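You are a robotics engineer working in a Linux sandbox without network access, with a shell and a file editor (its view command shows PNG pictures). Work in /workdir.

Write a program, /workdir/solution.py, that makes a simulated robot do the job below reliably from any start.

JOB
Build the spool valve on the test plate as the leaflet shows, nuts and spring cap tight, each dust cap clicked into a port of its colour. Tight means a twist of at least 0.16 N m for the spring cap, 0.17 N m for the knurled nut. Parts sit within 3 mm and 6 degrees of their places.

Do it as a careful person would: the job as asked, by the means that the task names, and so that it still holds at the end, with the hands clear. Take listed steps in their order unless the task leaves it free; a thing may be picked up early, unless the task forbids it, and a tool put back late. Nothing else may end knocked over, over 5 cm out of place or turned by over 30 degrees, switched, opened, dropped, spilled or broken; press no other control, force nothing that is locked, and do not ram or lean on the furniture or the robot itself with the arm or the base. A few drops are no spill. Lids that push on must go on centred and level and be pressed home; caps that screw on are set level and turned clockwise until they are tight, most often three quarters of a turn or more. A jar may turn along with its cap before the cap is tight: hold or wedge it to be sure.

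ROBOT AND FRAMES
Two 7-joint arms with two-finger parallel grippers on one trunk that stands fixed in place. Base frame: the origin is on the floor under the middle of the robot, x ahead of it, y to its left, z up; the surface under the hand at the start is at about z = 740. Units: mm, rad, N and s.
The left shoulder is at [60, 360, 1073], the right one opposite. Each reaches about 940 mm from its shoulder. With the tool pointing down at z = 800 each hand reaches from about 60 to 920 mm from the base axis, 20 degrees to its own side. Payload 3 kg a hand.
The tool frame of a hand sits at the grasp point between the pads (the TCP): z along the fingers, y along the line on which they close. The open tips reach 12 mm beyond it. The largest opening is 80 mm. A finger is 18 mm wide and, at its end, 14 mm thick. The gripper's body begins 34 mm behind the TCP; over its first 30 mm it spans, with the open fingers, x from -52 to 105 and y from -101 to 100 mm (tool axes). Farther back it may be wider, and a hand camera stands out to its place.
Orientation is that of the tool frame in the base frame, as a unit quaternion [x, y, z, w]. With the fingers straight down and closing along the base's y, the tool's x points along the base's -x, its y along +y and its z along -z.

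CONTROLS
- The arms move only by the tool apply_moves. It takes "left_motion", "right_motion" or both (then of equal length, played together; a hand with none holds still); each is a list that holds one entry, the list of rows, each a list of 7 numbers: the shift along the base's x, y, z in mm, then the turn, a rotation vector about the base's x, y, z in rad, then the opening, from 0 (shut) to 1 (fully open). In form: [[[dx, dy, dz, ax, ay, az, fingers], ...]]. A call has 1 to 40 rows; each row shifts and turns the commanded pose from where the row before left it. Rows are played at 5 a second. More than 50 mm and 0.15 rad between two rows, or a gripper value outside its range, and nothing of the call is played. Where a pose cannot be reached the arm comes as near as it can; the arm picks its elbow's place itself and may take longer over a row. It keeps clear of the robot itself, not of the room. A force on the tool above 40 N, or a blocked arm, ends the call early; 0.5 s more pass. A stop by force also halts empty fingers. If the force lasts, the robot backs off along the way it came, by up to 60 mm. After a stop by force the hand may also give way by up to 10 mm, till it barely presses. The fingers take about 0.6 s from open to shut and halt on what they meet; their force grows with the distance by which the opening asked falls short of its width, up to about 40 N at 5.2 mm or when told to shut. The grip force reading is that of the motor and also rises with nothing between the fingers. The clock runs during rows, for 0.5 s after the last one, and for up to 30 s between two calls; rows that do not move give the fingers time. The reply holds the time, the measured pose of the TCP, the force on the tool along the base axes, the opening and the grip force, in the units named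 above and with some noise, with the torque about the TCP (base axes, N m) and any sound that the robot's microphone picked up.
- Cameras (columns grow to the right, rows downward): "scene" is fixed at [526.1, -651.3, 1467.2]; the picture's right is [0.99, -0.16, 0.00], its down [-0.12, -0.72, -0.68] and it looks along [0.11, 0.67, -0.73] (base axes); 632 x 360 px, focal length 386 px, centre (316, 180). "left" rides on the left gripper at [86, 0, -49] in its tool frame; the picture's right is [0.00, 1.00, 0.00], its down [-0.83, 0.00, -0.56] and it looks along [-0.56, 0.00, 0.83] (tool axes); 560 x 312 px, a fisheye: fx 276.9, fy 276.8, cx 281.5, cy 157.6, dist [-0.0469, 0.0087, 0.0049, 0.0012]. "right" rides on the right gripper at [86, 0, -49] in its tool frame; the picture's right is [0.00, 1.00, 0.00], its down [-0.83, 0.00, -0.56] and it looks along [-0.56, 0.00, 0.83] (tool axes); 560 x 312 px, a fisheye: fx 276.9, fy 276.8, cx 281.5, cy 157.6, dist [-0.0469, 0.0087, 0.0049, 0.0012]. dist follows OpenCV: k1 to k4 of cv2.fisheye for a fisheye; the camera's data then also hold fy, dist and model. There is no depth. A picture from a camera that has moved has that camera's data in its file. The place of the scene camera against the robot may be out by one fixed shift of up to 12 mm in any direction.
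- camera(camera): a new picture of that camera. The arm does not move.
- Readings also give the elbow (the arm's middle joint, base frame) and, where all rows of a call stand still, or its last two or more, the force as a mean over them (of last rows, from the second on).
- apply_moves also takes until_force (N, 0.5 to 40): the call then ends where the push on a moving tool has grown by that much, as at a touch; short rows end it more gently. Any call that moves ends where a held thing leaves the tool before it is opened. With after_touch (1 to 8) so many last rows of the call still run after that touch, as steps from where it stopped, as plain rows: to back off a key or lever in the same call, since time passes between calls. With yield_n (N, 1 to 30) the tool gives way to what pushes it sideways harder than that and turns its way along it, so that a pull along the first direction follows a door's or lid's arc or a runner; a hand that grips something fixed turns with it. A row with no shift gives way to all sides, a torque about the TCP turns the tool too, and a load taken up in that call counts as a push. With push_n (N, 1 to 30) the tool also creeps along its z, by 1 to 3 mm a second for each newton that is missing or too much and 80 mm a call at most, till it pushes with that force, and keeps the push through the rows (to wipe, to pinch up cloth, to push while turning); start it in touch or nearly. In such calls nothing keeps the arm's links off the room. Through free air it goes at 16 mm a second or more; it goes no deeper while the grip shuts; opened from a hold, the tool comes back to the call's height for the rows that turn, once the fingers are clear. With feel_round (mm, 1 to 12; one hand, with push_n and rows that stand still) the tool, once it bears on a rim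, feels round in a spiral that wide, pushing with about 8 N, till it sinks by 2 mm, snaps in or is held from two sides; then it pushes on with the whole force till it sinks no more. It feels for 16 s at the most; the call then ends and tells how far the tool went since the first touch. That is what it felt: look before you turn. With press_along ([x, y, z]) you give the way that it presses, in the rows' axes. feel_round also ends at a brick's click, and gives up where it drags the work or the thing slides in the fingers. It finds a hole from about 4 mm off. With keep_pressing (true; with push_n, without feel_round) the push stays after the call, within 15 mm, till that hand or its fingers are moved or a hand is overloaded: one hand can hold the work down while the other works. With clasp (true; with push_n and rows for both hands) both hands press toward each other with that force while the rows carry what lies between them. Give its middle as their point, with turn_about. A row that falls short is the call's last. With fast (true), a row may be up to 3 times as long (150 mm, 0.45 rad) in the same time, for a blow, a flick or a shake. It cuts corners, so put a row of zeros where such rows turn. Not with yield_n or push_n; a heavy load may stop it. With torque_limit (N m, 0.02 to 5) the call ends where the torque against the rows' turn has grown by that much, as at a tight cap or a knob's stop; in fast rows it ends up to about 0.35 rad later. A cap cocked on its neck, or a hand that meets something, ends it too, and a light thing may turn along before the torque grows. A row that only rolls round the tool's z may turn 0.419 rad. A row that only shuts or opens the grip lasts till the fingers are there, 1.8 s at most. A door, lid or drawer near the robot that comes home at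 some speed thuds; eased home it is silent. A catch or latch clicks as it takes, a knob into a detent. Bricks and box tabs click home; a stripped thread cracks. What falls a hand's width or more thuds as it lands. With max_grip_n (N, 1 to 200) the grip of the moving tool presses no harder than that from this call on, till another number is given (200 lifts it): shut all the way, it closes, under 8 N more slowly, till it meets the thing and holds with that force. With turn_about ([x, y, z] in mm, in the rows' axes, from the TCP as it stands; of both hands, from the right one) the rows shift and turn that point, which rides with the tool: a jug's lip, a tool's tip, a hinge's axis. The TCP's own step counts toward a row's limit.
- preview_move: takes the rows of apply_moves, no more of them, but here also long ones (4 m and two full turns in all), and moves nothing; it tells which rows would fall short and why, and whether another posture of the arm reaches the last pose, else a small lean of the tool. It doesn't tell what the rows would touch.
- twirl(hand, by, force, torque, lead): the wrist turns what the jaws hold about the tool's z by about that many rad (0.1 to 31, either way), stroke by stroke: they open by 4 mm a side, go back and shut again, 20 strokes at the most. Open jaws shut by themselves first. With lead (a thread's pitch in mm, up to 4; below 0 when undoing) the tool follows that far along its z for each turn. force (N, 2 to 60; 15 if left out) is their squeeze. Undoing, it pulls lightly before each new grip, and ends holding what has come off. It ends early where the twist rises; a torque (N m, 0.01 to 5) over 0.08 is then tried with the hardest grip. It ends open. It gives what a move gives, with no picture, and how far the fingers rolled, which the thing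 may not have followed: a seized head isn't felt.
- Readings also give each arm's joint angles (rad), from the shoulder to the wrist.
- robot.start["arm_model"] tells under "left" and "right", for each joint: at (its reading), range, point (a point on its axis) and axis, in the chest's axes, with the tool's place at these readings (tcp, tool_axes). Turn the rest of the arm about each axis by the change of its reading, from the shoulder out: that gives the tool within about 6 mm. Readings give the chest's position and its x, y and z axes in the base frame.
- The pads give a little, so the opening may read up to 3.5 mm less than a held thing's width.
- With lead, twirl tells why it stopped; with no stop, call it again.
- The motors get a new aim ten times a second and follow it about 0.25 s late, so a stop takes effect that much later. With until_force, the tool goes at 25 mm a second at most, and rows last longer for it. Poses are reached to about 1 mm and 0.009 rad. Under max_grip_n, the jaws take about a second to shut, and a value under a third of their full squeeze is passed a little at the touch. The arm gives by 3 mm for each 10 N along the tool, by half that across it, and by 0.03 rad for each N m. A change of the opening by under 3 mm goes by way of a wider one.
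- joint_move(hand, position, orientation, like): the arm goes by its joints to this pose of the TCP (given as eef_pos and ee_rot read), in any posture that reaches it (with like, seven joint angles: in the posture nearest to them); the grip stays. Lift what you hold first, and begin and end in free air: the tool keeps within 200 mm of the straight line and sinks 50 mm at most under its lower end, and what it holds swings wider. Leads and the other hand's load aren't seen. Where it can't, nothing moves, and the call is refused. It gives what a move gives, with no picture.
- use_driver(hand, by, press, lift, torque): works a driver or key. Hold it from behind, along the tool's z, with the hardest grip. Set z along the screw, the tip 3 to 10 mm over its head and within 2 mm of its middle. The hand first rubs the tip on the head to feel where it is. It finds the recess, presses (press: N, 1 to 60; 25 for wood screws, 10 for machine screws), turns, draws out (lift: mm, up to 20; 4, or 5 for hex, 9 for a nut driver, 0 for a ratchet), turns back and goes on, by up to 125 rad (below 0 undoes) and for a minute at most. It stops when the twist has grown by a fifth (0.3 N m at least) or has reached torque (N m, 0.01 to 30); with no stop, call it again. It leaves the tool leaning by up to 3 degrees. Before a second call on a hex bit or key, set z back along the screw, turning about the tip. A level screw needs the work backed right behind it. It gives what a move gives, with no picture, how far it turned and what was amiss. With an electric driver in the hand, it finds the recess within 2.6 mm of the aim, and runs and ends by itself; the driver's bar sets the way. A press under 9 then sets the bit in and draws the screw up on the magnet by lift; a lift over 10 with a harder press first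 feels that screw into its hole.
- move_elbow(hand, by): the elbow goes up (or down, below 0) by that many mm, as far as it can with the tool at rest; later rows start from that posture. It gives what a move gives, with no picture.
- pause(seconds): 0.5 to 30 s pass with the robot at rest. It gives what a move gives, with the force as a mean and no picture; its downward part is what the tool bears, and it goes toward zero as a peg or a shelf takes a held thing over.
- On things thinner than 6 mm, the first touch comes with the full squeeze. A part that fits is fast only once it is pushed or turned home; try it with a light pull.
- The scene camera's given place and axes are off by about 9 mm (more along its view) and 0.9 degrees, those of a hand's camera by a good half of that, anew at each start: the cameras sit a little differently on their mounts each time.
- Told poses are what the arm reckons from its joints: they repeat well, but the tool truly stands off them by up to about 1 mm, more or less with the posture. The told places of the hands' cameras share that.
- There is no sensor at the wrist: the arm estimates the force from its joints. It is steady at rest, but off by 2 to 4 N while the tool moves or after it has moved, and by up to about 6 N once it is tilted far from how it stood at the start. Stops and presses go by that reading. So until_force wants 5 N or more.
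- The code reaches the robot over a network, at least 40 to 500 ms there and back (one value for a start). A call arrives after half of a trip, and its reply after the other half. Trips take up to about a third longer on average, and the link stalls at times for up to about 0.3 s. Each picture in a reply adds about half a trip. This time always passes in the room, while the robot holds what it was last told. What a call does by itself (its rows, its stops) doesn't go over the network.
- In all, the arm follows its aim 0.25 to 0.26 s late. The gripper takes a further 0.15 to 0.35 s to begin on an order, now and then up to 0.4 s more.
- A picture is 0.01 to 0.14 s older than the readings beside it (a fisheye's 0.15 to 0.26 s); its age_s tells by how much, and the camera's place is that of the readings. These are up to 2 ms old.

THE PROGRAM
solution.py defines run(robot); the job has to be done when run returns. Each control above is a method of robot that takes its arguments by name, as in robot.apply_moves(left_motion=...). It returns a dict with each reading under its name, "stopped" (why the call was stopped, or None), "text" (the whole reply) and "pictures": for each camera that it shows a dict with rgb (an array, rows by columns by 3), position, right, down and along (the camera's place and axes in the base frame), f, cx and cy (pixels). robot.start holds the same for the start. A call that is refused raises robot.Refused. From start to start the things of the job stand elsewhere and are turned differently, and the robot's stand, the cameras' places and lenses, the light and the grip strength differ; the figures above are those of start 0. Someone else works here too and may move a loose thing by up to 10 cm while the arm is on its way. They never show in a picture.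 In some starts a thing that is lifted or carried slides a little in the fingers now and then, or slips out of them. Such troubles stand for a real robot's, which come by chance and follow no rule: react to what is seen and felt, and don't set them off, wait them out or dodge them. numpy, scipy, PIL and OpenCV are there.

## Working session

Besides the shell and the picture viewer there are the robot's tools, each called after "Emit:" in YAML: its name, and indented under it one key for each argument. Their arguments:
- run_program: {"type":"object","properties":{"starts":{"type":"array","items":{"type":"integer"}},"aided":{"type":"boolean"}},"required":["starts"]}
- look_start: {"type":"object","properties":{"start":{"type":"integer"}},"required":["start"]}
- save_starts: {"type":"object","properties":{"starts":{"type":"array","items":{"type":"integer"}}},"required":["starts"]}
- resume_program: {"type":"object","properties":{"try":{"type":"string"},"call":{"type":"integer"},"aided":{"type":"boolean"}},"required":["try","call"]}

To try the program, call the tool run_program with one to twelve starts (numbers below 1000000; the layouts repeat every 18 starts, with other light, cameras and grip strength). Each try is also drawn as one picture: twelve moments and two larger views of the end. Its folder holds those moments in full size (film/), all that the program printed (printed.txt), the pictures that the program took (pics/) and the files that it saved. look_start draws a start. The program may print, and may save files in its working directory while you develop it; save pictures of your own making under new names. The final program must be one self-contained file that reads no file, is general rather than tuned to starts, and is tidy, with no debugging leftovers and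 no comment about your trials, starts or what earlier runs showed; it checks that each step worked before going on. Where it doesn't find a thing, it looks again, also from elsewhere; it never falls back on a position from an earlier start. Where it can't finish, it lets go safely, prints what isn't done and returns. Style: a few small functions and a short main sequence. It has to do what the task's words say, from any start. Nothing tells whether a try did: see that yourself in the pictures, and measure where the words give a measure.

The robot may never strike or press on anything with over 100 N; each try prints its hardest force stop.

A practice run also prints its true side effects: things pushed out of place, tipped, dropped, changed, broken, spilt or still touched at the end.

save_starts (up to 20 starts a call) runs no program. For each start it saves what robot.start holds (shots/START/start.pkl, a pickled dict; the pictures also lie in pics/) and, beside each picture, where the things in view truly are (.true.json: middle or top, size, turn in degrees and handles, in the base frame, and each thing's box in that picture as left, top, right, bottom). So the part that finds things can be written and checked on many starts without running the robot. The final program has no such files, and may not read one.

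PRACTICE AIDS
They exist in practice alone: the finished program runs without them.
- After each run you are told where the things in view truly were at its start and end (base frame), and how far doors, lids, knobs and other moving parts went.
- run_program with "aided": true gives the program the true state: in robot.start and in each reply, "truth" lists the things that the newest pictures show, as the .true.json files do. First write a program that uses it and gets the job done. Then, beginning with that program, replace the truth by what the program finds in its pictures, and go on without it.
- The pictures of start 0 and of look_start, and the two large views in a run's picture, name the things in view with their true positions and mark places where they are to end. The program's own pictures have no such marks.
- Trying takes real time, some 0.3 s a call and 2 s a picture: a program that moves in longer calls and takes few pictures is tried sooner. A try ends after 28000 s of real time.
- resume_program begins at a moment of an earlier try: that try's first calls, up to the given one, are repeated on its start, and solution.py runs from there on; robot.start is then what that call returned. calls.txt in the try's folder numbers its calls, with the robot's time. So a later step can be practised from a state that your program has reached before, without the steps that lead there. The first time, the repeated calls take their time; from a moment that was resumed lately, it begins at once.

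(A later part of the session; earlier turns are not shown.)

```bash
cd /workdir && wc -l src/*.py && cat src/a_shapes.py src/b_vision.py
```

```text
  184 src/a_shapes.py
  330 src/b_vision.py
  242 src/c_arm.py
  190 src/d_cell.py
  197 src/e_plan.py
  221 src/f_handle.py
  101 src/g_job.py
 1465 total
"""Build the spool valve on its test plate, with two arms and their hand cameras.

Lengths are in mm, yaw and pitch in degrees. The origin of a part is the middle of its foot; that of
the plate is the valve's axis on its top face, with the ports on the side of negative x.
"""
import contextlib
import functools
import itertools
import re
from collections import Counter, namedtuple

import cv2
import numpy as np
from scipy.optimize import least_squares
from scipy.spatial.transform import Rotation as Rot

TABLE = 740.0
UP = np.array([0.0, 0.0, 1.0])
RNG = np.random.default_rng(0)
cv2.setNumThreads(1)


class Trouble(Exception):
    """A step did not work."""


# ---------------------------------------------------------------- shapes

Solid = namedtuple('Solid', 'round mid half')
Kind = namedtuple('Kind', 'solids rings colour grip', defaults=(None,))


def cylinder(r, z0, z1, x=0, y=0):
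    return Solid(True, np.array([x, y, (z0 + z1) / 2]), np.array([r, r, (z1 - z0) / 2]))


def box(x0, x1, y0, y1, z0, z1):
    low, high = np.sort([[x0, y0, z0], [x1, y1, z1]], axis=0)
    return Solid(False, (low + high) / 2, (high - low) / 2)


PORTS = [('red', 75), ('yellow', 25), ('yellow', -25), ('green', -75)]
PORT_X, STUD_Y = -70, 58
DUST_CAP = [cylinder(9.7, 9, 22), cylinder(5.7, 0, 9)]

# Rings are further round edges (x, y, z, r); grip is the height of the TCP over the foot.
KINDS = {
    'plate': Kind([box(-97.4, 37.4, -104.7, 104.7, -25, 0), box(-41, -19, -127, 127, -25, -19)]
                  + [cylinder(4, 0, 19, 0, y) for y in (STUD_Y, -STUD_Y)]
                  + [cylinder(5, -19, -16, -30, y) for y in (116, -116)],
                  [(PORT_X, y, 0, 13.45) for _, y in PORTS], 'slate'),
    'leaflet': Kind([box(0, 150, -210, 210, 0, 328)], [], 'table'),
    'walls': Kind([box(-500, 600, 625, 700, -25, 900), box(455, 600, -700, 700, -25, 900)], [], None),
    'holder': Kind([box(-25, 25, -100, 100, 0, 20)], [], 'white'),
    'body': Kind([box(-22, 22, -22, 22, 8, 68), box(-22, 22, -72, 72, 0, 8), cylinder(17.7, 68, 77.5)],
                 [(0, STUD_Y, 8, 4.3), (0, -STUD_Y, 8, 4.3), (0, 0, 78, 14.5)], 'blue', 60),
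    'nut': Kind([cylinder(12.2, 4, 16), cylinder(9, 0, 4)], [(0, 0, 16, 4.2)], 'brass', 17.5),
    'sleeve': Kind([cylinder(13.8, 0.5, 87.5)], [(0, 0, 88, 11.5)], 'bronze', 88),
    'spool': Kind([cylinder(11, 1, 99)], [(0, 0, 100, 5)] + [(0, 0, z, 11) for z in (24, 32, 62, 70, 78, 84)],
                  'polished', 101),
    'seat': Kind([cylinder(14.4, 0, 11), cylinder(6.3, 11, 18.5)], [], 'black', 14.5),
    'spring': Kind([cylinder(9.9, 0.5, 25.7)], [(0, 0, 26, 7)], 'wire', 22),
    'cap': Kind([cylinder(21.5, 0, 68)], [(0, 0, 0, 18)], 'matt', 62),
    'red': Kind(DUST_CAP, [], 'red', 25),
    'yellow': Kind(DUST_CAP, [], 'yellow', 25),
    'green': Kind(DUST_CAP, [], 'green', 25),
}


def turned(yaw, pitch=0):
    return Rot.from_euler('ZY', np.stack(np.broadcast_arrays(yaw, pitch), -1), degrees=True)


def circle(n):
    a = np.arange(n) * 2 * np.pi / n
    return np.stack([np.cos(a), np.sin(a), 0 * a], -1)


def skin(solid, gap):
    """Points all over the surface of a solid, about gap apart."""
    counts = np.ceil(2 * solid.half / gap).astype(int) + 1
    grid = np.stack(np.meshgrid(*[np.linspace(-1, 1, n) for n in counts]), -1).reshape(-1, 3)
    grid = grid[np.abs(grid).max(1) == 1]
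    if solid.round:
        grid[:, :2] *= (np.abs(grid[:, :2]).max(1) / (np.hypot(*grid.T[:2]) + 1e-9))[:, None]
    return solid.mid + grid * solid.half


@functools.cache
def kind_skin(kind, gap):
    return np.vstack([skin(solid, gap) for solid in KINDS[kind].solids])


class Thing:
    """Solids at a place."""

    def __init__(self, kind, pos, rot=Rot.identity(), solids=None):
        self.kind, self.pos, self.rot = kind, np.array(pos, float), rot
        self.solids = solids or KINDS[kind].solids
        self.axes = rot.as_matrix()
        self.height = max(s.mid[2] + s.half[2] for s in self.solids)
        self.width = 2 * self.solids[0].half[0]
        self.middle = self.world(UP * self.height / 2)
        self.extent = max(np.linalg.norm(np.abs(s.mid - UP * self.height / 2) + s.half) for s in self.solids)
        self.upright = self.axes[2, 2] > 0.995
        self.yaw = np.degrees(np.arctan2(-self.axes[0, 1], self.axes[1, 1]))

    def world(self, points):
        return np.asarray(points, float) @ self.axes.T + self.pos

    def local(self, points):
        return (points - self.pos) @ self.axes

    def skin(self, gap=8):
        return self.world(kind_skin(self.kind, gap))

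    def distance(self, points):
        """Distance of the points from the surface, below 0 inside."""
        points, least = self.local(points), np.inf
        for s in self.solids:
            x, y, z = np.moveaxis(np.abs(points - s.mid), -1, 0)
            side = [np.hypot(x, y) - s.half[0]] if s.round else [x - s.half[0], y - s.half[1]]
            d = np.array(side + [z - s.half[2]])
            least = np.minimum(least, np.sqrt((np.maximum(d, 0) ** 2).sum(0)) + np.minimum(d.max(0), 0))
        return least

    def outline(self, eye):
        """Points on the edges that are seen from the eye, and the edges' directions."""
        lines, rings = [], [(np.array(ring[:3]), ring[3]) for ring in KINDS[self.kind].rings]
        for s in self.solids:
            up, to_eye = UP * s.half[2], self.local(eye) - s.mid
            if s.round:
                rings += [(s.mid + up, s.half[0]), (s.mid - up, s.half[0])]
                aside = np.arccos(min(1, s.half[0] / np.hypot(*to_eye[:2])))
                for a in np.arctan2(to_eye[1], to_eye[0]) + np.array([aside, -aside]):
                    lines.append((s.mid + s.half * [np.cos(a), np.sin(a), 0], up))
            else:
                for k, signs in itertools.product(range(3), itertools.product((1, -1), repeat=2)):
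                    lines.append((s.mid + s.half * np.insert(signs, k, 0), s.half * np.eye(3)[k]))
        points, ways = [], []
        for mid, half in lines:
            n = int(np.clip(np.linalg.norm(half), 2, 24))
            points.append(mid + np.outer((2 * np.arange(n) + 1) / n - 1, half))
            ways.append(np.tile(half / np.linalg.norm(half), (n, 1)))
        for mid, r in rings:
            unit = circle(int(np.clip(3 * r, 16, 44)))
            points.append(mid + r * unit)
            ways.append(np.cross(UP, unit))
        points, ways = self.world(np.vstack(points)), np.vstack(ways) @ self.axes.T
        seen = ~hidden(points, eye, [self], -0.15)
        return points[seen], ways[seen]


def without(things, thing):
    return [t for t in things if t is not thing]


def turns_matter(thing):
    """Whether the thing looks different when it is turned about the vertical."""
    return not thing.solids[0].round or abs(thing.axes[2, 2]) < 0.995


def hidden(points, eye, things, margin=1.0):
    """Whether the line from each point to the eye runs through one of the things."""
    length = np.linalg.norm(eye - points, axis=1)
    ways = (eye - points) / length[:, None]
    blocked = np.zeros(len(points), bool)
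    for thing in things:
        along, todo = np.full(len(points), 0.7 + 2 * max(margin, 0)), np.flatnonzero(~blocked)
        for _ in range(30):
            d = thing.distance(points[todo] + ways[todo] * along[todo, None])
            blocked[todo[d < margin]] = True
            along[todo] += np.maximum(d, 1.5)
            todo = todo[(d >= margin) & (along[todo] < length[todo])]
            if not len(todo):
                break
    return blocked


def fingers(opening):
    """The solids of the two fingers, in the tool frame."""
    w = opening / 2
    return [box(-x, x, side * (w + y0), side * (w + y1), z0, z1) for side in (1, -1)
            for x, y0, y1, z0, z1 in ((9, 0, 14, -7, 12), (10, 2, 22, -20, -7), (11, 8, 28, -36, -20))]


# ---------------------------------------------------------------- vision

# Middle and spread of log brightness, log(red / green) and log(green / blue), against the table's.
COLOURS = {
    'slate': ([-0.55, -0.08, -0.17], [0.50, 0.05, 0.06]),
    'white': ([0.32, -0.04, -0.08], [0.28, 0.05, 0.05]), 'blue': ([-0.80, -0.42, -0.56], [0.90, 0.28, 0.28]),
    'brass': ([-0.40, 0.17, 0.36], [0.80, 0.09, 0.18]), 'bronze': ([-0.65, 0.21, 0.44], [0.70, 0.10, 0.15]),
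    'black': ([-1.30, -0.06, -0.14], [0.55, 0.08, 0.10]), 'polished': ([-0.40, 0.02, 0.07], [0.45, 0.05, 0.05]),
    'wire': ([-0.40, -0.03, -0.07], [0.90, 0.05, 0.05]), 'matt': ([0.05, -0.06, -0.13], [0.50, 0.05, 0.06]),
    'red': ([-0.55, 0.85, -0.06], [0.80, 0.38, 0.20]), 'yellow': ([-0.25, 0.16, 0.92], [0.80, 0.14, 0.38]),
    'green': ([-0.50, -0.68, 0.33], [0.80, 0.38, 0.25]), 'table': ([0.00, 0.00, 0.00], [0.80, 0.04, 0.05]),
}


class View:
    """A picture of a hand's fisheye camera."""

    def __init__(self, picture, arm, opening):
        self.picture, self.arm, self.cache, self.novel = picture, arm, {}, 1
        self.fingers = Thing('fingers', arm.pos, arm.rot, fingers(opening))
        log = np.log(cv2.GaussianBlur(picture['rgb'].astype(np.float32), (0, 0), 0.6) + 8)
        self.tones = np.dstack([log.mean(2), log[..., 0] - log[..., 1], log[..., 1] - log[..., 2]])
        self.size = np.array(log.shape[1::-1])
        self.lens = self.within(np.stack(np.meshgrid(*map(np.arange, self.size)), -1))
        self.mount(arm.mount)

    def mount(self, error):
        """Set the camera's place to the told one, corrected by a shift and a turn in its own axes."""
        u, _, v = np.linalg.svd(np.array([self.picture[k] for k in ('right', 'down', 'along')]).T)
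        self.eye = self.picture['position'] + u @ v @ error[:3]
        self.axes = u @ v @ Rot.from_rotvec(error[3:]).as_matrix()

    def project(self, points):
        p = self.picture
        x, y, z = np.moveaxis(((points - self.eye) @ self.axes).astype(points.dtype), -1, 0)
        r = np.sqrt(x * x + y * y) + 1e-6
        angle = np.arctan2(r, z)
        k, a2 = [float(k) for k in p['dist']], angle * angle
        scale = angle * (1 + a2 * (k[0] + a2 * (k[1] + a2 * (k[2] + a2 * k[3])))) / r
        return np.stack([float(p['f']) * scale * x + float(p['cx']), float(p['fy']) * scale * y + float(p['cy'])], -1)

    def within(self, pixels):
        return ((pixels > 3) & (pixels < self.size - 4)).all(-1) & (np.hypot(*(pixels - self.size / 2).T).T < 285)

    def likeness(self, colour):
        """How much each pixel is of that colour, from 0 to 1."""
        if colour == 'other':
            return 1 - self.likeness('table')
        if colour not in self.cache:
            middle, spread = np.float32(COLOURS[colour])
            alike = 1 / (1 + (((self.tones - self.arm.tone - middle) / spread) ** 2).sum(2) ** 3)
            if colour == 'wire':
                rough = cv2.GaussianBlur(np.hypot(*self.slopes(0.7))[..., 0], (0, 0), 2)
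                alike *= np.minimum(1, rough / 0.08)
            alike *= 1 if colour == 'table' else self.novel
            self.cache[colour] = np.maximum(alike, self.likeness('wire')) if colour == 'polished' else alike
        return self.cache[colour]

    def compare(self, first, parts):
        """From now on, see parts only where these were or where the first picture from here was different."""
        new, old, window = cv2.blur(self.tones, (3, 3)), cv2.blur(first.tones, (3, 3)), np.ones((5, 5))
        new -= np.median(new - old, axis=(0, 1))
        change = np.maximum(new - cv2.dilate(old, window), cv2.erode(old, window) - new) / np.float32([0.15, 0.05, 0.05])
        self.novel = np.clip(cv2.dilate(change.max(2), window) + ~self.clear_of(parts), 0.1, 1)

    def slopes(self, blur):
        smooth = cv2.GaussianBlur(self.tones, (0, 0), blur)
        return [cv2.Sobel(smooth, -1, *way, ksize=1, scale=blur) for way in ((1, 0), (0, 1))]

    def clear_of(self, things):
        """Which pixels show none of the things."""
        mask = np.zeros(self.tones.shape[:2], np.uint8)
        for thing in things:
            for s in thing.solids:
                cuts = int(s.half[1] // 30) + 1
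                slab = skin(s._replace(half=s.half / [1, cuts, 1] + 1.5), max(6, s.half.max() / 6))
                for y in (2 * np.arange(cuts) + 1 - cuts) * s.half[1] / cuts:
                    pixels = self.project(np.maximum(thing.world(slab + [0, y, 0]), [-np.inf, -np.inf, TABLE]))
                    cv2.fillConvexPoly(mask, cv2.convexHull(np.round(pixels).astype(np.int32)), 1)
        return cv2.dilate(mask, np.ones((5, 5))) == 0

    def free(self, known):
        """How much each pixel tells about things not yet known: little where it shows a known one."""
        return np.float32((self.lens & self.clear_of([self.fingers])) * np.maximum(self.clear_of(known), 0.15))


def sample(image, pixels):
    return cv2.remap(image, pixels.astype(np.float32), None, cv2.INTER_LINEAR)


def probes(kind):
    """Groups of points in and round a thing, each with a colour and how much it speaks for the thing there."""
    thing, colour = Thing(kind, [0, 0, 0]), KINDS[kind].colour
    r, top, main = thing.width / 2, thing.height, thing.solids[0]
    axis = np.outer([0.2, 0.4, 0.6, 0.8], UP * top)
    inner = np.vstack([main.mid + circle(5) * r * 0.6, main.mid + UP * main.half * [[0.6], [-0.6]]])
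    outer = np.vstack([circle(4) * (r + 7) + UP * top * 0.9, circle(5) * (r + 7) + UP * top * 0.3])
    if kind == 'plate':
        ports = [(circle(4) * 10.5 + [PORT_X, y, 0], name, 0.2) for name, y in PORTS]
        return ports + [(np.array([[x, y, 0] for x in (-90, -45, 25) for y in (-92, 0, 92)]), colour, 0.4)]
    if kind == 'leaflet':
        sheet = np.array([[0, y, z] for y in (-206, -195, -170, 170, 195, 206) for z in (4, 15, 45)])
        front = np.array([[-0.8 * d, y, -0.6 * d] for y in (-190, 0, 190) for d in (5, 15, 45)])
        end = np.array([[0, y, z] for y in (214, 225, 250) for z in (5, 20)])
        middle = np.array([[0, y, z] for y in (-120, -40, 40, 120) for z in (10, 40, 80)])
        return [(sheet, colour, -1.2), (middle, colour, -0.7), (front, colour, 0.7), (end, colour, 0.35), (end * [1, -1, 1], colour, 0.35)]
    if kind in ('holder', 'body'):
        flat = thing.solids[kind == 'body']
        sides = np.array([[x, y, 1] for x in (-1, 1) for y in (-1, -0.75, 0, 0.75, 1)])
        ends = [flat.half * [0, y, 1] + [0, y * d, 0] for y in (-1, 1) for d in (4, 12, 25)]
        inner = np.vstack([axis[1:], flat.mid + sides * (flat.half - [6, 4, 0])])
        outer = flat.mid + np.vstack([sides * (flat.half + [8, -7, 0]), ends])
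    elif kind == 'cap':
        inner = np.vstack([circle(5) * 14, [0, 0, 0]]) + UP * top
    elif kind == 'sleeve':
        inner = np.vstack([axis, circle(3) * 12.5 + UP * 82])
    elif kind == 'spool':
        inner = np.array([[0, y, z] for y in (-8, 0, 8) for z in (4, 27, 50, 73, 96)])
        return [(inner, colour, 0.9), (outer, colour, -0.5), (UP[None] * 100, 'green', 0.6)]
    groups = [(inner, colour, 1), (outer, colour, -0.7)]
    if kind in ('cap', 'spring'):
        groups += [(circle(8) * (r + 25) + UP * top / 2, 'other', -0.7)]
    return groups


def colour_score(groups, places, axes, views, masks):
    """How well the colours of the pictures suit the groups of probes at each of these poses."""
    score = 0
    for points, colour, weight in groups:
        points = np.float32(points @ axes.transpose(0, 2, 1) + places[:, None])
        alike, seen = (0, 0.12) if weight > 0 else (0.01, 0.01)
        for view, mask in zip(views, masks):
            pixels, trust = view.project(points), np.minimum(1, 300 / np.linalg.norm(places - view.eye, axis=1)) ** 2
            free = sample(mask, pixels)
            alike = alike + trust * (free ** 3 * sample(view.likeness(colour), pixels)).mean(1)
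            seen = seen + trust * free.mean(1)
        score = score + weight * alike / seen
    return score


def showing(thing, views, others):
    """How much the pictures have the thing's colours where it should be in sight, from 0 to 1."""
    alike, total = 0, 0.01
    for view, (points, colour, weight) in itertools.product(views, probes(thing.kind)):
        points = thing.world(points)
        points = points[view.within(view.project(points)) & ~hidden(points, view.eye, [view.fingers, *others])]
        if weight > 0 and len(points):
            alike += weight * sample(view.likeness(colour), view.project(points)[None]).mean()
            total += weight
    return alike / total


def edge_score(thing, views, others, blur):
    """A function that tells how well the pictures' edges suit the thing, after each of many small motions."""
    edges = []
    for view in views:
        points, ways = thing.outline(view.eye)
        pixels = view.project(points)
        across = (view.project(points + 0.1 * ways) - pixels)[:, ::-1] * [1, -1]
        seen = view.within(pixels) & ~hidden(points, view.eye, [view.fingers, *others])
        if seen.sum() > 8:
            across = across[seen] / (np.linalg.norm(across[seen], axis=1, keepdims=True) + 1e-9)
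            edges.append((view, view.slopes(blur), points[seen] - thing.middle, np.float32(across)))

    def score(shifts, turns=np.eye(3)[None]):
        found = []
        for view, slopes, points, across in edges:
            pixels = view.project(np.float32(points @ turns.transpose(0, 2, 1) + (thing.middle + shifts)[:, None]))
            dx, dy = (sample(image, pixels) for image in slopes)
            slope = np.linalg.norm(dx * across[:, :1] + dy * across[:, 1:], axis=2)
            found.append(slope / (slope + 0.15))
        return np.hstack(found).mean(1) if found else np.zeros(len(shifts))
    return score


def motions(shift=(0, 0, 0), turn=(0, 0, 0), axes=np.eye(3)):
    """Rows of shift and turn along these axes: the motions that a fit may try, each by about that much."""
    rows = np.zeros((6, 6))
    rows[:3, :3], rows[3:, 3:] = (axes * shift).T, (axes * np.radians(turn)).T
    return rows[rows.any(1)]


def fit(thing, views, moves, others=(), stay=0.004):
    """Move the thing till its edges lie on those of the pictures, at a cost for going far; gives it and the score."""
    others = [t for t in others if t.distance(thing.middle) < 300]
    count, spread, gone = len(moves), np.eye(len(moves)), 0
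    sizes = np.linalg.norm(moves * np.repeat([1, max(thing.height, np.ptp(thing.skin(), axis=0).max()) / 2], 3), axis=1)
    for blur in (2, 1.2, 0.7):
        score, mean = edge_score(thing, views, others, blur), np.zeros(count)
        for step in range(5):
            tries = np.vstack([mean, RNG.multivariate_normal(mean, spread, (40 if step else 80) * count)])
            motion = tries @ moves
            scores = score(motion[:, :3], Rot.from_rotvec(motion[:, 3:]).as_matrix())
            best = tries[np.argsort(stay * ((gone + tries) ** 2).sum(1) - scores)[:6 * count]]
            spread = 0.5 * np.cov(best.T) + 0.5 * (best - mean).T @ (best - mean) / len(best)
            mean = best[:3 * count].mean(0)
        shift, turn = (mean @ moves)[:3], Rot.from_rotvec((mean @ moves)[3:])
        thing = Thing(thing.kind, thing.middle + shift + turn.apply(thing.pos - thing.middle), turn * thing.rot)
        gone, spread = gone + mean, 2 * spread + np.diag(np.minimum(1, 0.3 * blur / sizes) ** 2)
    return thing, scores.max()


def sighting(thing, views, others, shift):
    """The thing as the pictures show it, within about that shift of where it is expected, or None."""
    seen, edges = fit(thing, views, motions(shift, [0, 0, 2 * turns_matter(thing)]), others)
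    trace('   sighting', thing.kind, seen.pos - thing.pos, 'edges', edges, 'colour', showing(seen, views, others))  #dev
    return seen if edges + showing(seen, views, others) > 0.65 else None


def rests(kind):
    """The ways a thing can rest, as its pitch and the height of its origin or, on its side, of its middle."""
    thing = Thing(kind, [0, 0, 0])
    fixed = {'plate': [(0, 25)], 'holder': [(0, 0)], 'leaflet': [(36, 1)]}
    overturned = [] if kind in ('sleeve', 'spring') else [(180, thing.height)]
    leaning = [(pitch, thing.width / 2 + thing.height / 6) for pitch in (70, 110) if thing.height > 60]
    leaning += {'seat': [(137, 11)], 'nut': [(51, 12)]}.get(kind, [])
    return fixed.get(kind, [(0, 0), (90, thing.width / 2)] + overturned + leaning)


def ground(places, known):
    """The height of what a thing would stand on at these places."""
    heights = np.full(len(places), TABLE)
    for thing in known:
        if thing.kind in ('plate', 'holder', 'body') and thing.upright:
            for s in thing.solids:
                over = (np.abs(thing.local(places) - s.mid)[:, :2] < s.half[:2] + (3 if s.round else 0)).all(1)
                heights = np.maximum(heights, over * thing.world(s.mid + s.half * UP)[2])
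    return heights


def score_of(option):
    return option[0]


def unsupported(thing, known):
    """By how much, beyond what may be error, the thing hangs in the air or sticks in something."""
    points = thing.skin(4)
    gap = min([points[:, 2].min() - TABLE] + [other.distance(points).min() for other in known])
    return max(0, abs(gap) - 1.5)


def guesses(kind, rest, views, masks, known, area):
    """The few distinct poses in the area that suit the colours best, as (score, thing)."""
    (pitch, lift), groups = rest, probes(kind)
    middle = Thing(kind, [0, 0, 0]).middle
    large, sideways = kind in ('plate', 'leaflet', 'holder'), 0 < pitch < 180 and kind != 'leaflet'

    def rate(spots):
        axes = turned(spots[:, 2], pitch).as_matrix()
        places = np.c_[spots[:, :2], ground(spots, known) + lift] - axes @ middle * sideways
        room = np.min([t.distance(places + axes @ middle) for t in known] + [np.full(len(spots), 99)], axis=0)
        return colour_score(groups, places, axes, views, masks) - (room < 5), places

    turn = 45 if kind == 'leaflet' else 360
    low, high = np.c_[area, [-turn, turn]]
    spots = RNG.uniform(low, high, (int(np.clip(np.prod((high - low)[:2]) / 40, 400, 15000)), 3))
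    spots, found = spots[np.argsort(-rate(spots)[0])], []
    while len(found) < (6 if large else 4) and len(spots):
        best = spots[0]
        spots = spots[np.linalg.norm((spots - best)[:, :2], axis=1) > 30]
        for size in (30, 20, 12, 8, 5, 3, 1.5)[2 * (not large):]:
            steps = RNG.normal(0, size, (150, 3)) * [1, 1, 3 if sideways else 0.3 if large else 0.8]
            near = np.clip(np.vstack([best, best + steps]), low, high)
            scores, places = rate(near)
            best = near[scores.argmax()]
        found.append((scores.max(), Thing(kind, places[scores.argmax()], turned(best[2], pitch))))
    return sorted(found, key=score_of, reverse=True)


def nearest_views(thing, views, count=5):
    views = [v for v in views if v.within(v.project(thing.middle))]
    return sorted(views, key=lambda v: np.linalg.norm(v.eye - thing.middle))[:count]


def around(point, radius):
    return point[:2] + np.array([[-radius], [radius]])


def swung(thing, angle):
    """The thing, turned about the vertical through its middle."""
    return Thing(thing.kind, thing.middle + turned(angle).apply(thing.pos - thing.middle), turned(angle) * thing.rot)


def find(kind, views, known, masks, area, close=False):
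    """Poses that the pictures suggest for a thing of this kind in the area, as (score, thing), the best first.
    In close pictures, it is tried at all headings and also propped up at a slant."""
    def rated(colour, start, slant):
        turn = [slant * (kind == 'body'), slant, 7 * turns_matter(start) or slant]
        moves = motions([2, 2, slant / 3], turn, turned(start.yaw).as_matrix())
        thing, edges = fit(start, nearest_views(start, views), moves, known, 0)
        fitted = colour_score(probes(kind), thing.pos[None], thing.axes[None], views, masks)[0]
        detail('   option', kind, rest[0], thing.middle, round(thing.yaw), round((colour + fitted) / 4, 2), round(edges, 2), slant, np.degrees(np.arccos(thing.axes[2, 2].clip(-1, 1))).round())  #dev
        dot_due = (kind == 'spool') * thing.axes[2, 2]
        return (colour + fitted) / 4 + edges - 0.05 * bool(slant) - 0.03 * unsupported(thing, known) - 0.08 * dot_due, thing

    found = []
    for view in views:
        view.cache.clear()
    for rest in rests(kind):
        options = guesses(kind, rest, views, masks, known, area)
        if kind in ('plate', 'leaflet'):
            return [option for option in options if option[0] > 0.45]
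        (most, best), slant = options[0], 6 * (rest[0] in (70, 110))
        options = [(colour, guess) for colour, guess in options if colour > max(0.2, 0.7 * most)]
        if close and options and turns_matter(best):
            options += [(most, swung(best, angle)) for angle in range(45, 360, 45)]
        options = sorted((rated(colour, guess, slant) for colour, guess in options), key=score_of, reverse=True)
        found += options + [rated(most, thing, 12) for _, thing in options[:2] if close]
        found.sort(key=score_of, reverse=True)
        if found and found[0][0] > 0.6:
            area = around(found[0][1].middle, 60)
    return [option for option in found if option[0] > 0.42]


def ring_pixel(view, centre):
    """Where the middle of the port's ring that lies near this point is in the picture, or None."""
    steps = np.arange(-70, 71) / 2
    grid = np.dstack([*np.meshgrid(steps, steps), np.zeros((141, 141))])
    tones = sample(view.tones, view.project(centre + grid)) - view.arm.tone - COLOURS['slate'][0]
    outside = np.float32(np.linalg.norm(grid[37:-37, 37:-37], axis=2) - 13.45)
    match = cv2.matchTemplate(np.float32(np.hypot(tones[..., 1], tones[..., 2])), np.clip(-outside, -1, 1),
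                              cv2.TM_CCOEFF_NORMED, mask=np.float32(np.abs(outside) < 3))
    match = np.nan_to_num(match, posinf=0)
    weights = np.maximum(match - match.max() + 0.04, 0)
    centre = centre + np.tensordot(weights, grid[33:-33, 33:-33], 2) / weights.sum()
    if match.max() > 0.85 and view.within(view.project(centre + 16 * circle(8))).all():
        return view.project(centre)
    return None
```

```bash
cd /workdir && cat src/c_arm.py src/d_cell.py
```

```text
# ---------------------------------------------------------------- arms

class Pose(namedtuple('Pose', 'pos yaw pitch')):
    """A pose of the TCP with the fingers closing level. At yaw 0 the camera is on the robot's side;
    a pitch above 0 lowers it."""

    @property
    def rot(self):
        return turned(self.yaw, 180 - self.pitch)

    def shifted(self, by):
        return self._replace(pos=self.pos + by)

    def at_height(self, z):
        return self.shifted(UP * (z - self.pos[2]))


def from_hand(hand, held):
    """Where a thing is that is given in the tool frame of a pose or an arm."""
    return Thing(held.kind, hand.pos + hand.rot.apply(held.pos), hand.rot * held.rot)


def in_hand(hand, thing):
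    return Thing(thing.kind, hand.rot.inv().apply(thing.pos - hand.pos), hand.rot.inv() * thing.rot)


def squarely(held):
    """Whether the fingers have the thing across its width, so that they cannot turn it as they shut."""
    x, y, z = np.abs(held.axes[1])
    return z < 0.1 and (held.solids[0].round or min(x, y) < 0.1)


def opening_for(held):
    """The opening in which the fingers go past the thing."""
    x, y, z = held.skin(3).T
    between = (np.abs(x) < 11) & (np.abs(z + 4) < 16)
    return min(80, 9 + round(held.width if squarely(held) else 2 * np.abs(y[between]).max(initial=0)))


def profile(corners, half_width):
    """Points on a surface that runs through these corners (x, z) and is that wide to either side."""
    line = np.vstack([np.linspace(a, b, int(np.hypot(*np.subtract(a, b)) // 8) + 2) for a, b in zip(corners, corners[1:])])
    return np.array([[x, y, z] for x, z in line for y in np.linspace(-half_width, half_width, half_width // 4 + 2)])


PALM = profile([(-31, -100), (-18, -34), (18, -34), (31, -100)], 101)
SIDE_BOX = profile([(-53, -85), (-53, -44), (-29, -44)], 16)
CAMERA = profile([(30, -95), (72, -76), (75, -57), (93, -47), (111, -70)], 13)
FLANGE = np.vstack([circle(32) * 45 - UP * z for z in (105, 125, 150)])
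GRIPPER = np.vstack([PALM, SIDE_BOX, CAMERA, FLANGE])
HIGH = 990


@functools.cache
def hand_skin(opening):
    return np.vstack([GRIPPER] + [skin(s, 5) for s in fingers(opening)])


def wrap(angle, middle=0):
    return (angle - middle + 180) % 360 - 180 + middle


class Arm:
    """One arm, with its camera's calibration and the thing that it holds."""

    def __init__(self, cell, name, side):
        self.cell, self.name, self.side = cell, name, side
        self.shoulder = np.array([60, 360 * side, 1073])
        self.home = Pose(np.array([400.0, 390 * side, 1060]), 0, 0)
        self.mount, self.tone, self.plate = np.zeros(6), None, None
        self.opening, self.held = 80, None

    def read(self, name):
        return np.array(self.cell.reading[f'{self.name}_{name}'], float)

    @property
    def pos(self):
        return self.read('eef_pos')

    @property
    def rot(self):
        return Rot.from_quat(self.read('ee_rot'))

    @property
    def pose(self):
        x, y, z = self.rot.as_matrix().T
        return Pose(self.pos, np.degrees(np.arctan2(-y[0], y[1])), np.degrees(np.arctan2(-x[2], -z[2])))

    def roll(self, pose):
        """How far the last joint stands from the middle of its range, which is 164 degrees either way."""
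        x, y, _ = pose.pos - self.shoulder
        return wrap(pose.yaw - np.degrees(np.arctan2(y, x)) + 45 * self.side)

    def wrist(self, pose):
        along = pose.rot.apply(UP)
        flange = pose.pos - 207 * along
        back = np.cross(along, np.cross(self.shoulder - flange, along))
        return flange + 88 * back / np.linalg.norm(back)

    def spare_reach(self, pose):
        return 712 - np.linalg.norm(self.wrist(pose) - self.shoulder)

    def within_reach(self, pose):
        inward = (self.shoulder - pose.pos) * [1, 1, 0]
        return pose.shifted(inward / np.linalg.norm(inward) * 1.1 * max(0, 25 - self.spare_reach(pose)))

    def strain(self, pose):
        """By about how many degrees the tool leans farther out than the forearm; the wrist bends little that way."""
        reach = (self.wrist(pose) - self.shoulder) * [1, 1, 0]
        length = np.linalg.norm(reach)
        return max(0, np.degrees(np.arcsin(pose.rot.apply(UP) @ reach / length)) - (length - 330) / 8)

    def effort(self, pose):
        """What speaks against working in this pose; infinite where the arm cannot."""
        spare = min(self.spare_reach(pose), self.spare_reach(pose.shifted(UP * 90)))
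        roll, across = abs(self.roll(pose)), np.linalg.norm((pose.pos - self.home.pos * [1, -1, 1])[:2])
        if spare < 8 or roll > 156 or across < 270 or self.strain(pose) > 21:
            return np.inf
        return ((roll / 110) ** 4 + (roll / 150) ** 2 + max(0, 1 - spare / 50) + self.strain(pose) / 12
                + max(0, -self.side * pose.pos[1]) / 200)

    def gaps(self, pose, opening, things, held=None):
        """How near the hand, the wrist and what the hand holds come to the table and to each of the things."""
        points = pose.pos + pose.rot.apply(np.vstack([hand_skin(opening)] + ([held.skin()] if held else [])))
        forearm = self.wrist(pose) + np.outer([0, 0.1, 0.2, 0.3], self.shoulder + 150 * UP - self.wrist(pose))
        gaps = [points[:, 2].min() - TABLE + 1]
        for thing in things:
            close = points[np.linalg.norm(points - thing.middle, axis=1) < thing.extent + 40]
            gaps.append(min(thing.distance(close).min(initial=40), thing.distance(forearm).min() - 95))
        return np.array(gaps)

    def between(self, start, goal, count):
        """Poses on the straight way, with the yaw turning the way that the last joint can."""
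        turn = wrap(goal.yaw - start.yaw, self.roll(goal) - self.roll(start))
        return [Pose(start.pos + (goal.pos - start.pos) * t, start.yaw + turn * t, start.pitch + (goal.pitch - start.pitch) * t)
                for t in np.arange(1, count + 1) / count]

    def rows(self, goals, step=48, at_least=1, angle=8):
        """Rows that lead from the measured pose through the goals."""
        rows, pose, rot = [], self.pose, self.rot
        for goal in goals:
            end = self.between(pose, goal, 1)[0]
            turn = np.hypot(end.yaw - pose.yaw, end.pitch - pose.pitch)
            count = int(np.ceil(max(np.linalg.norm(goal.pos - pose.pos) / step, turn / angle, at_least)))
            for after in self.between(pose, goal, count):
                row = np.r_[after.pos - pose.pos, (after.rot * rot.inv()).as_rotvec()]
                cuts = int(np.linalg.norm(row[3:]) // 0.149) + 1
                rows += [[*row / cuts, self.opening / 80]] * cuts
                pose, rot = after, after.rot
        return rows

    def play(self, rows, **options):
        """Play the rows; gives why they were stopped, or None."""
        for first in range(0, len(rows), 40):
            motion = {f'{self.name}_motion': [np.array(rows[first:first + 40], float).tolist()]}
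            if self.cell.call('apply_moves', **motion, **options)['stopped']:
                break
        return self.cell.reading['stopped']

    def move(self, *goals, step=48):
        stopped = self.play(self.rows(goals, step))
        if stopped or np.linalg.norm(self.pos - goals[-1].pos) > 12:
            raise Trouble(f'the {self.name} arm did not get to {goals[-1].pos.round()}: {stopped}')

    def settle(self, goal):
        for _ in range(4):
            if np.linalg.norm((self.pos - goal.pos) * [1, 1, 0.5]) > 0.35 or abs(wrap(self.pose.yaw - goal.yaw)) > 0.3:
                self.move(goal, step=15)

    def free_height(self, pose, low, margin):
        """The lowest height of the pose, from that one up, at which everything is that far away."""
        for z in np.arange(low, 1150, 13):
            if self.gaps(pose.at_height(z), round(self.opening), self.cell.things, self.held).min() > margin:
                return z
        raise Trouble(f'there is no free way for the {self.name} arm')

    def route(self, *corners):
        """Poses through the corners, over what is in the way. A part stays low, so that it cannot fall far."""
        way = [corners[0]]
        for corner in corners[1:]:
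            length = np.linalg.norm((corner.pos - way[-1].pos)[:2]) + 2 * abs(self.roll(corner) - self.roll(way[-1]))
            way += self.between(way[-1], corner, int(length // (20 if self.held else 45)) + 1)
        heights = [self.free_height(pose, TABLE + 9 - from_hand(pose.at_height(0), self.held).skin()[:, 2].min(), 9.5)
                   if self.held else self.free_height(pose, max(880, pose.pos[2]), 22) for pose in way]
        return [pose.at_height(max(heights[max(0, k - 1):k + 2])) for k, pose in enumerate(way)]

    def carry(self, goal):
        """Take the held part to the goal, round things rather than over them."""
        if not self.lift():
            raise Trouble(f'the {self.held.kind} does not come along')
        bends = [goal.shifted(by) for by in np.vstack([circle(7) * 100, circle(7) * -200])]
        routes = [self.route(self.pose, bend, goal) for bend in [goal] + [b for b in bends if self.effort(b) < np.inf]]
        lowest = min(pose.pos[2] for route in routes for pose in route)
        self.move(*min(routes, key=lambda route: sum(pose.pos[2] - lowest + 10 for pose in route)), goal, step=22)

    def travel(self, goal):
        """Take the empty hand to the goal. It goes by the joints, high up, since that keeps the elbow on top."""
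        if self.pos[2] < HIGH - 5:
            self.move(*self.route(self.pose, self.pose._replace(pos=np.maximum(self.pos, [520, -np.inf, HIGH]))))
        over = goal.at_height(max(HIGH, goal.pos[2]))
        x, y, _ = over.pos - 207 * over.rot.apply(UP) - self.shoulder
        out = np.hypot(x, y) - 540
        posture = [-np.arctan2(y, x), out / 330, 0, 2.2 - out / 390, 0, 1, np.radians(self.roll(over) - 45 * self.side)]
        with contextlib.suppress(Trouble):
            self.cell.call('joint_move', hand=self.name, position=over.pos.tolist(),
                           orientation=over.rot.as_quat().tolist(), like=np.array(posture).tolist())
        self.move(*self.route(self.pose, goal.at_height(max(self.pos[2], goal.pos[2]))), goal)

    def descend(self, depth, force, step=2.0):
        """Go straight down, at most that far; gives whether something was in the way."""
        count = max(1, int(np.ceil(depth / step)))
        return bool(self.play([[0, 0, -depth / count, 0, 0, 0, self.opening / 80]] * count, until_force=force))

    def lift(self):
        """Pull lightly at the held part; gives whether it comes along."""
        return self.holding() and not self.play([[0, 0, 3, 0, 0, 0, 0]] * 3, until_force=15) and self.holding()

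    def rise(self, height):
        self.move(self.pose.shifted(UP * 9), step=5)
        self.move(self.pose.shifted(UP * (height - 9)), step=30)

    def holding(self):
        """Whether the fingers stand as far apart as the held thing is wide."""
        width = self.read('grip_width')
        return abs(width - self.held.width + 0.7) < 3 if squarely(self.held) else width > 8

    def grip(self, opening, force=200):
        self.opening = opening
        self.play([[0] * 6 + [opening / 80]], max_grip_n=force)

    def look(self):
        self.cell.call('pause', seconds=0.5)
        picture = self.cell.robot.camera(camera=self.name)
        self.cell.record(self, picture)  #dev
        return View(picture['pictures'][self.name], self, self.read('grip_width'))

    def aim(self, target, yaw, pitch, distance):
        """The pose in which the camera sees the target in the middle of its picture."""
        pose = Pose(target, yaw, pitch)
        return pose.shifted(-pose.rot.apply(np.array([86, 0, -49]) + np.array([-0.563, 0, 0.827]) * distance))


# ---------------------------------------------------------------- what stands where

PARTS = ['body', 'sleeve', 'red', 'green', 'yellow', 'yellow', 'cap', 'spool', 'nut', 'nut', 'seat', 'spring']

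# Areas to search, as two corners: in the base frame for the plate, and from the plate for the rest.
WITHIN_REACH = np.array([[400, -400], [900, 400]])
BENCH, BEHIND = np.array([[-370, -580], [260, 580]]), np.array([[60, -400], [400, 400]])


class Cell:
    """The robot and what is known of the things before it."""

    def __init__(self, robot):
        self.robot, self.reading = robot, robot.start
        self.arms = [Arm(self, 'left', 1), Arm(self, 'right', -1)]
        self.fixed, self.loose, self.first_views = [], [], []
        self.clicked, self.failures = False, 0

    @property
    def things(self):
        return self.fixed + self.loose

    @property
    def plate(self):
        return self.fixed[0]

    @property
    def missing(self):
        known = Counter(thing.kind for thing in self.things + [arm.held for arm in self.arms] if thing)
        return list((Counter(['leaflet', 'holder'] + PARTS) - known).elements())

    def call(self, control, **arguments):
        try:
            self.reading = getattr(self.robot, control)(**arguments)
        except self.robot.Refused as refusal:
            raise Trouble(f'{control} was refused: {refusal}') from refusal
        self.clicked |= bool(re.search('heard:.*(snap|click)', self.reading['text']))
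        self.logcall(control, arguments)  #dev
        return self.reading

    def move_both(self, *goals):
        count = max(len(arm.rows([goal])) for arm, goal in zip(self.arms, goals))
        self.call('apply_moves', **{f'{arm.name}_motion': [np.array(arm.rows([goal], at_least=count)).tolist()]
                                    for arm, goal in zip(self.arms, goals)})

    def use(self, arm):
        """Send every other arm home, out of this one's way."""
        for other in without(self.arms, arm):
            if np.linalg.norm(other.pos - other.home.pos) > 30:
                other.travel(other.home)


def overview(cell, shift=0):
    """Pictures of the whole table from high above it."""
    views = []
    for arm in cell.arms:
        arm.opening = 80
        arm.move(arm.pose.shifted(UP * max(0, 1010 - arm.pos[2])))
    stations = [((450, 340, 0, -10), (450, -110, 0, -10)), ((690, 340, -15, -8), (690, -110, 0, -8)),
                ((690, 110, 0, -8), (690, -370, 15, -8)), ((450, 110, 0, -10), (450, -370, 0, -10)),
                ((735, 330, -75, -5), (735, -360, 75, -5))]
    for pair in stations:
        cell.move_both(*[Pose(np.array([x - shift, y - shift * 0.3, 990]), yaw + shift * 0.3, pitch) for x, y, yaw, pitch in pair])
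        views += [arm.look() for arm in cell.arms]
    cell.use(None)
    return views


def table_tone(views):
    grid = np.dstack(np.meshgrid(np.arange(380, 800, 10), np.arange(-450, 420, 10))).reshape(1, -1, 2)
    grid = np.insert(np.float32(grid), 2, TABLE, axis=2)
    return np.median(np.vstack([sample(v.tones, v.project(grid))[v.within(v.project(grid))] for v in views]), axis=0)


def calibrate(arm, plate, views):
    """Work out how the camera sits on the hand, and where this arm has the plate, from the ports' rings."""
    cell, rings = arm.cell, np.array([[PORT_X, y, 0] for _, y in PORTS])
    cell.use(arm)
    for yaw, pitch, distance in ((0, -24, 200), (0, 12, 240), (50, 0, 220), (-45, 0, 220), (-95, -5, 220)):
        arm.travel(arm.within_reach(arm.aim(plate.world([-55, 0, 0]), plate.yaw + yaw * arm.side, pitch, distance)))
        views.append(arm.look())
    own = [v for v in views if v.arm is arm]

    def posed(x):
        arm.mount = x[:6] * np.repeat([1, 0.01], 3)
        arm.plate = Thing('plate', x[6:9], turned(x[9]))
        for view in own:
            view.mount(arm.mount)
        return arm.plate

    def errors(x):
        centres = posed(x).world(rings)
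        misses = [(view.project(centres[k]) - pixel) * np.linalg.norm(centres[k] - view.eye) / 250 for view, k, pixel in seen]
        return np.concatenate(misses + [x[:6] * np.repeat([0.1, 0.5], 3)])

    x = np.r_[np.zeros(6), plate.pos, plate.yaw]
    for _ in range(2):
        seen = [(v, k, ring_pixel(v, centre)) for k, centre in enumerate(posed(x).world(rings)) for v in own]
        seen = [sighting for sighting in seen if sighting[2] is not None]
        if len(seen) < 10:
            raise Trouble(f'the {arm.name} camera does not see the ports')
        solved = least_squares(errors, x, loss='soft_l1', f_scale=0.4)
        x = solved.x
        trace('calibrated', arm.name, len(seen), x, solved.fun[:-6].std())  #dev
    posed(x)


def views_of(cell, point, arm=None):
    """Pictures of a place from close by and from several sides."""
    arm, views = arm or min(cell.arms, key=lambda arm: np.linalg.norm(arm.shoulder - point)), []
    outward = np.degrees(np.arctan2(*(point - arm.shoulder)[1::-1]))
    cell.use(arm)
    for turn in (60, -40, -140):
        poses = [arm.within_reach(arm.aim(point, outward + turn * arm.side, 0, far)) for far in (160, 200, 250, 300)]
        poses = [pose for pose in poses if arm.gaps(pose, 80, cell.things).min() > 25]
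        if poses:
            arm.travel(poses[0])
            views.append(arm.look())
    return views


def free_masks(views, known, fallen):
    """The views' masks for a search. Once a part may have fallen, the plate's top and the flange are searched too."""
    known = [thing for thing in known if thing.kind != 'walls']
    fittings = {'plate': KINDS['plate'].solids[1:] + [cylinder(13.5, -1, 0, PORT_X, y) for _, y in PORTS],
                'body': KINDS['body'].solids[::2]}
    return [view.free([Thing(t.kind, t.pos, t.rot, fallen and fittings.get(t.kind)) for t in known]) for view in views]


def examine(cell, part):
    """Tell from close by how a loose part rests, if it is there at all."""
    views = views_of(cell, part.middle)
    cell.loose.remove(part)
    found = find(part.kind, views, cell.things, free_masks(views, cell.things, True), around(part.middle, 45), close=True)
    if found:
        cell.loose.append(found[0][1])
        cell.compare('examined', found[0][1], 'score', found[0][0], 'next', [(round(s, 2), round(t.axes[2, 2], 1), round(t.yaw)) for s, t in found[1:] if (t.rot * found[0][1].rot.inv()).magnitude() > 0.3][:2])  #dev
    else: trace('examined nothing', part.kind, part.middle)  #dev


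def locate_missing(cell, views, earlier=None):
    """Find what is missing in these pictures. Parts get a close look unless they plainly stand as expected."""
    doubtful = []
    for kind in cell.missing:
        area = cell.plate.pos[:2] + (BEHIND if kind == 'leaflet' else BENCH)
        found = find(kind, views, cell.things, free_masks(views, cell.things, earlier is not None), area)
        if found:
            score, thing = found[0]
            (cell.loose if kind in PARTS else cell.fixed).append(thing)
            plain = all(rival.upright for near, rival in found if near > score - 0.06)
            moved = earlier is not None and all(np.linalg.norm(old.pos - thing.pos) > 6 for old in earlier)
            doubtful += [thing] * (kind in PARTS and (moved or not plain))
            cell.compare('found', thing, score, plain, moved)  #dev
    for part in doubtful:
        examine(cell, part)


def survey(cell):
    """Find the plate, calibrate both cameras on it, and find everything else."""
    views = []
    for shift in (0, 60):
        views += overview(cell, shift)
        for arm in cell.arms:
            arm.tone = table_tone([v for v in views if v.arm is arm])
        found = find('plate', views, [], free_masks(views, [], False), WITHIN_REACH)
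        if found:
            break
    else:
        raise Trouble('the plate is not to be seen')
    cell.fixed, cell.first_views = [found[0][1]], list(views)
    for arm in cell.arms:
        calibrate(arm, cell.plate, views)
    place, rot = np.mean([arm.plate.pos for arm in cell.arms], axis=0), cell.arms[0].plate.rot
    cell.fixed = [Thing('plate', place, rot), Thing('walls', place, rot)]
    locate_missing(cell, views)


def take_stock(cell):
    """While something is missing, look over the table again, and then from elsewhere, and find all parts anew."""
    earlier, views = list(cell.loose), []
    for shift in (0, 60):
        if cell.missing:
            cell.use(None)
            views += overview(cell, shift)
            for view, first in zip(views, cell.first_views):
                view.compare(first, earlier)
            cell.loose.clear()
            locate_missing(cell, views, earlier)
```

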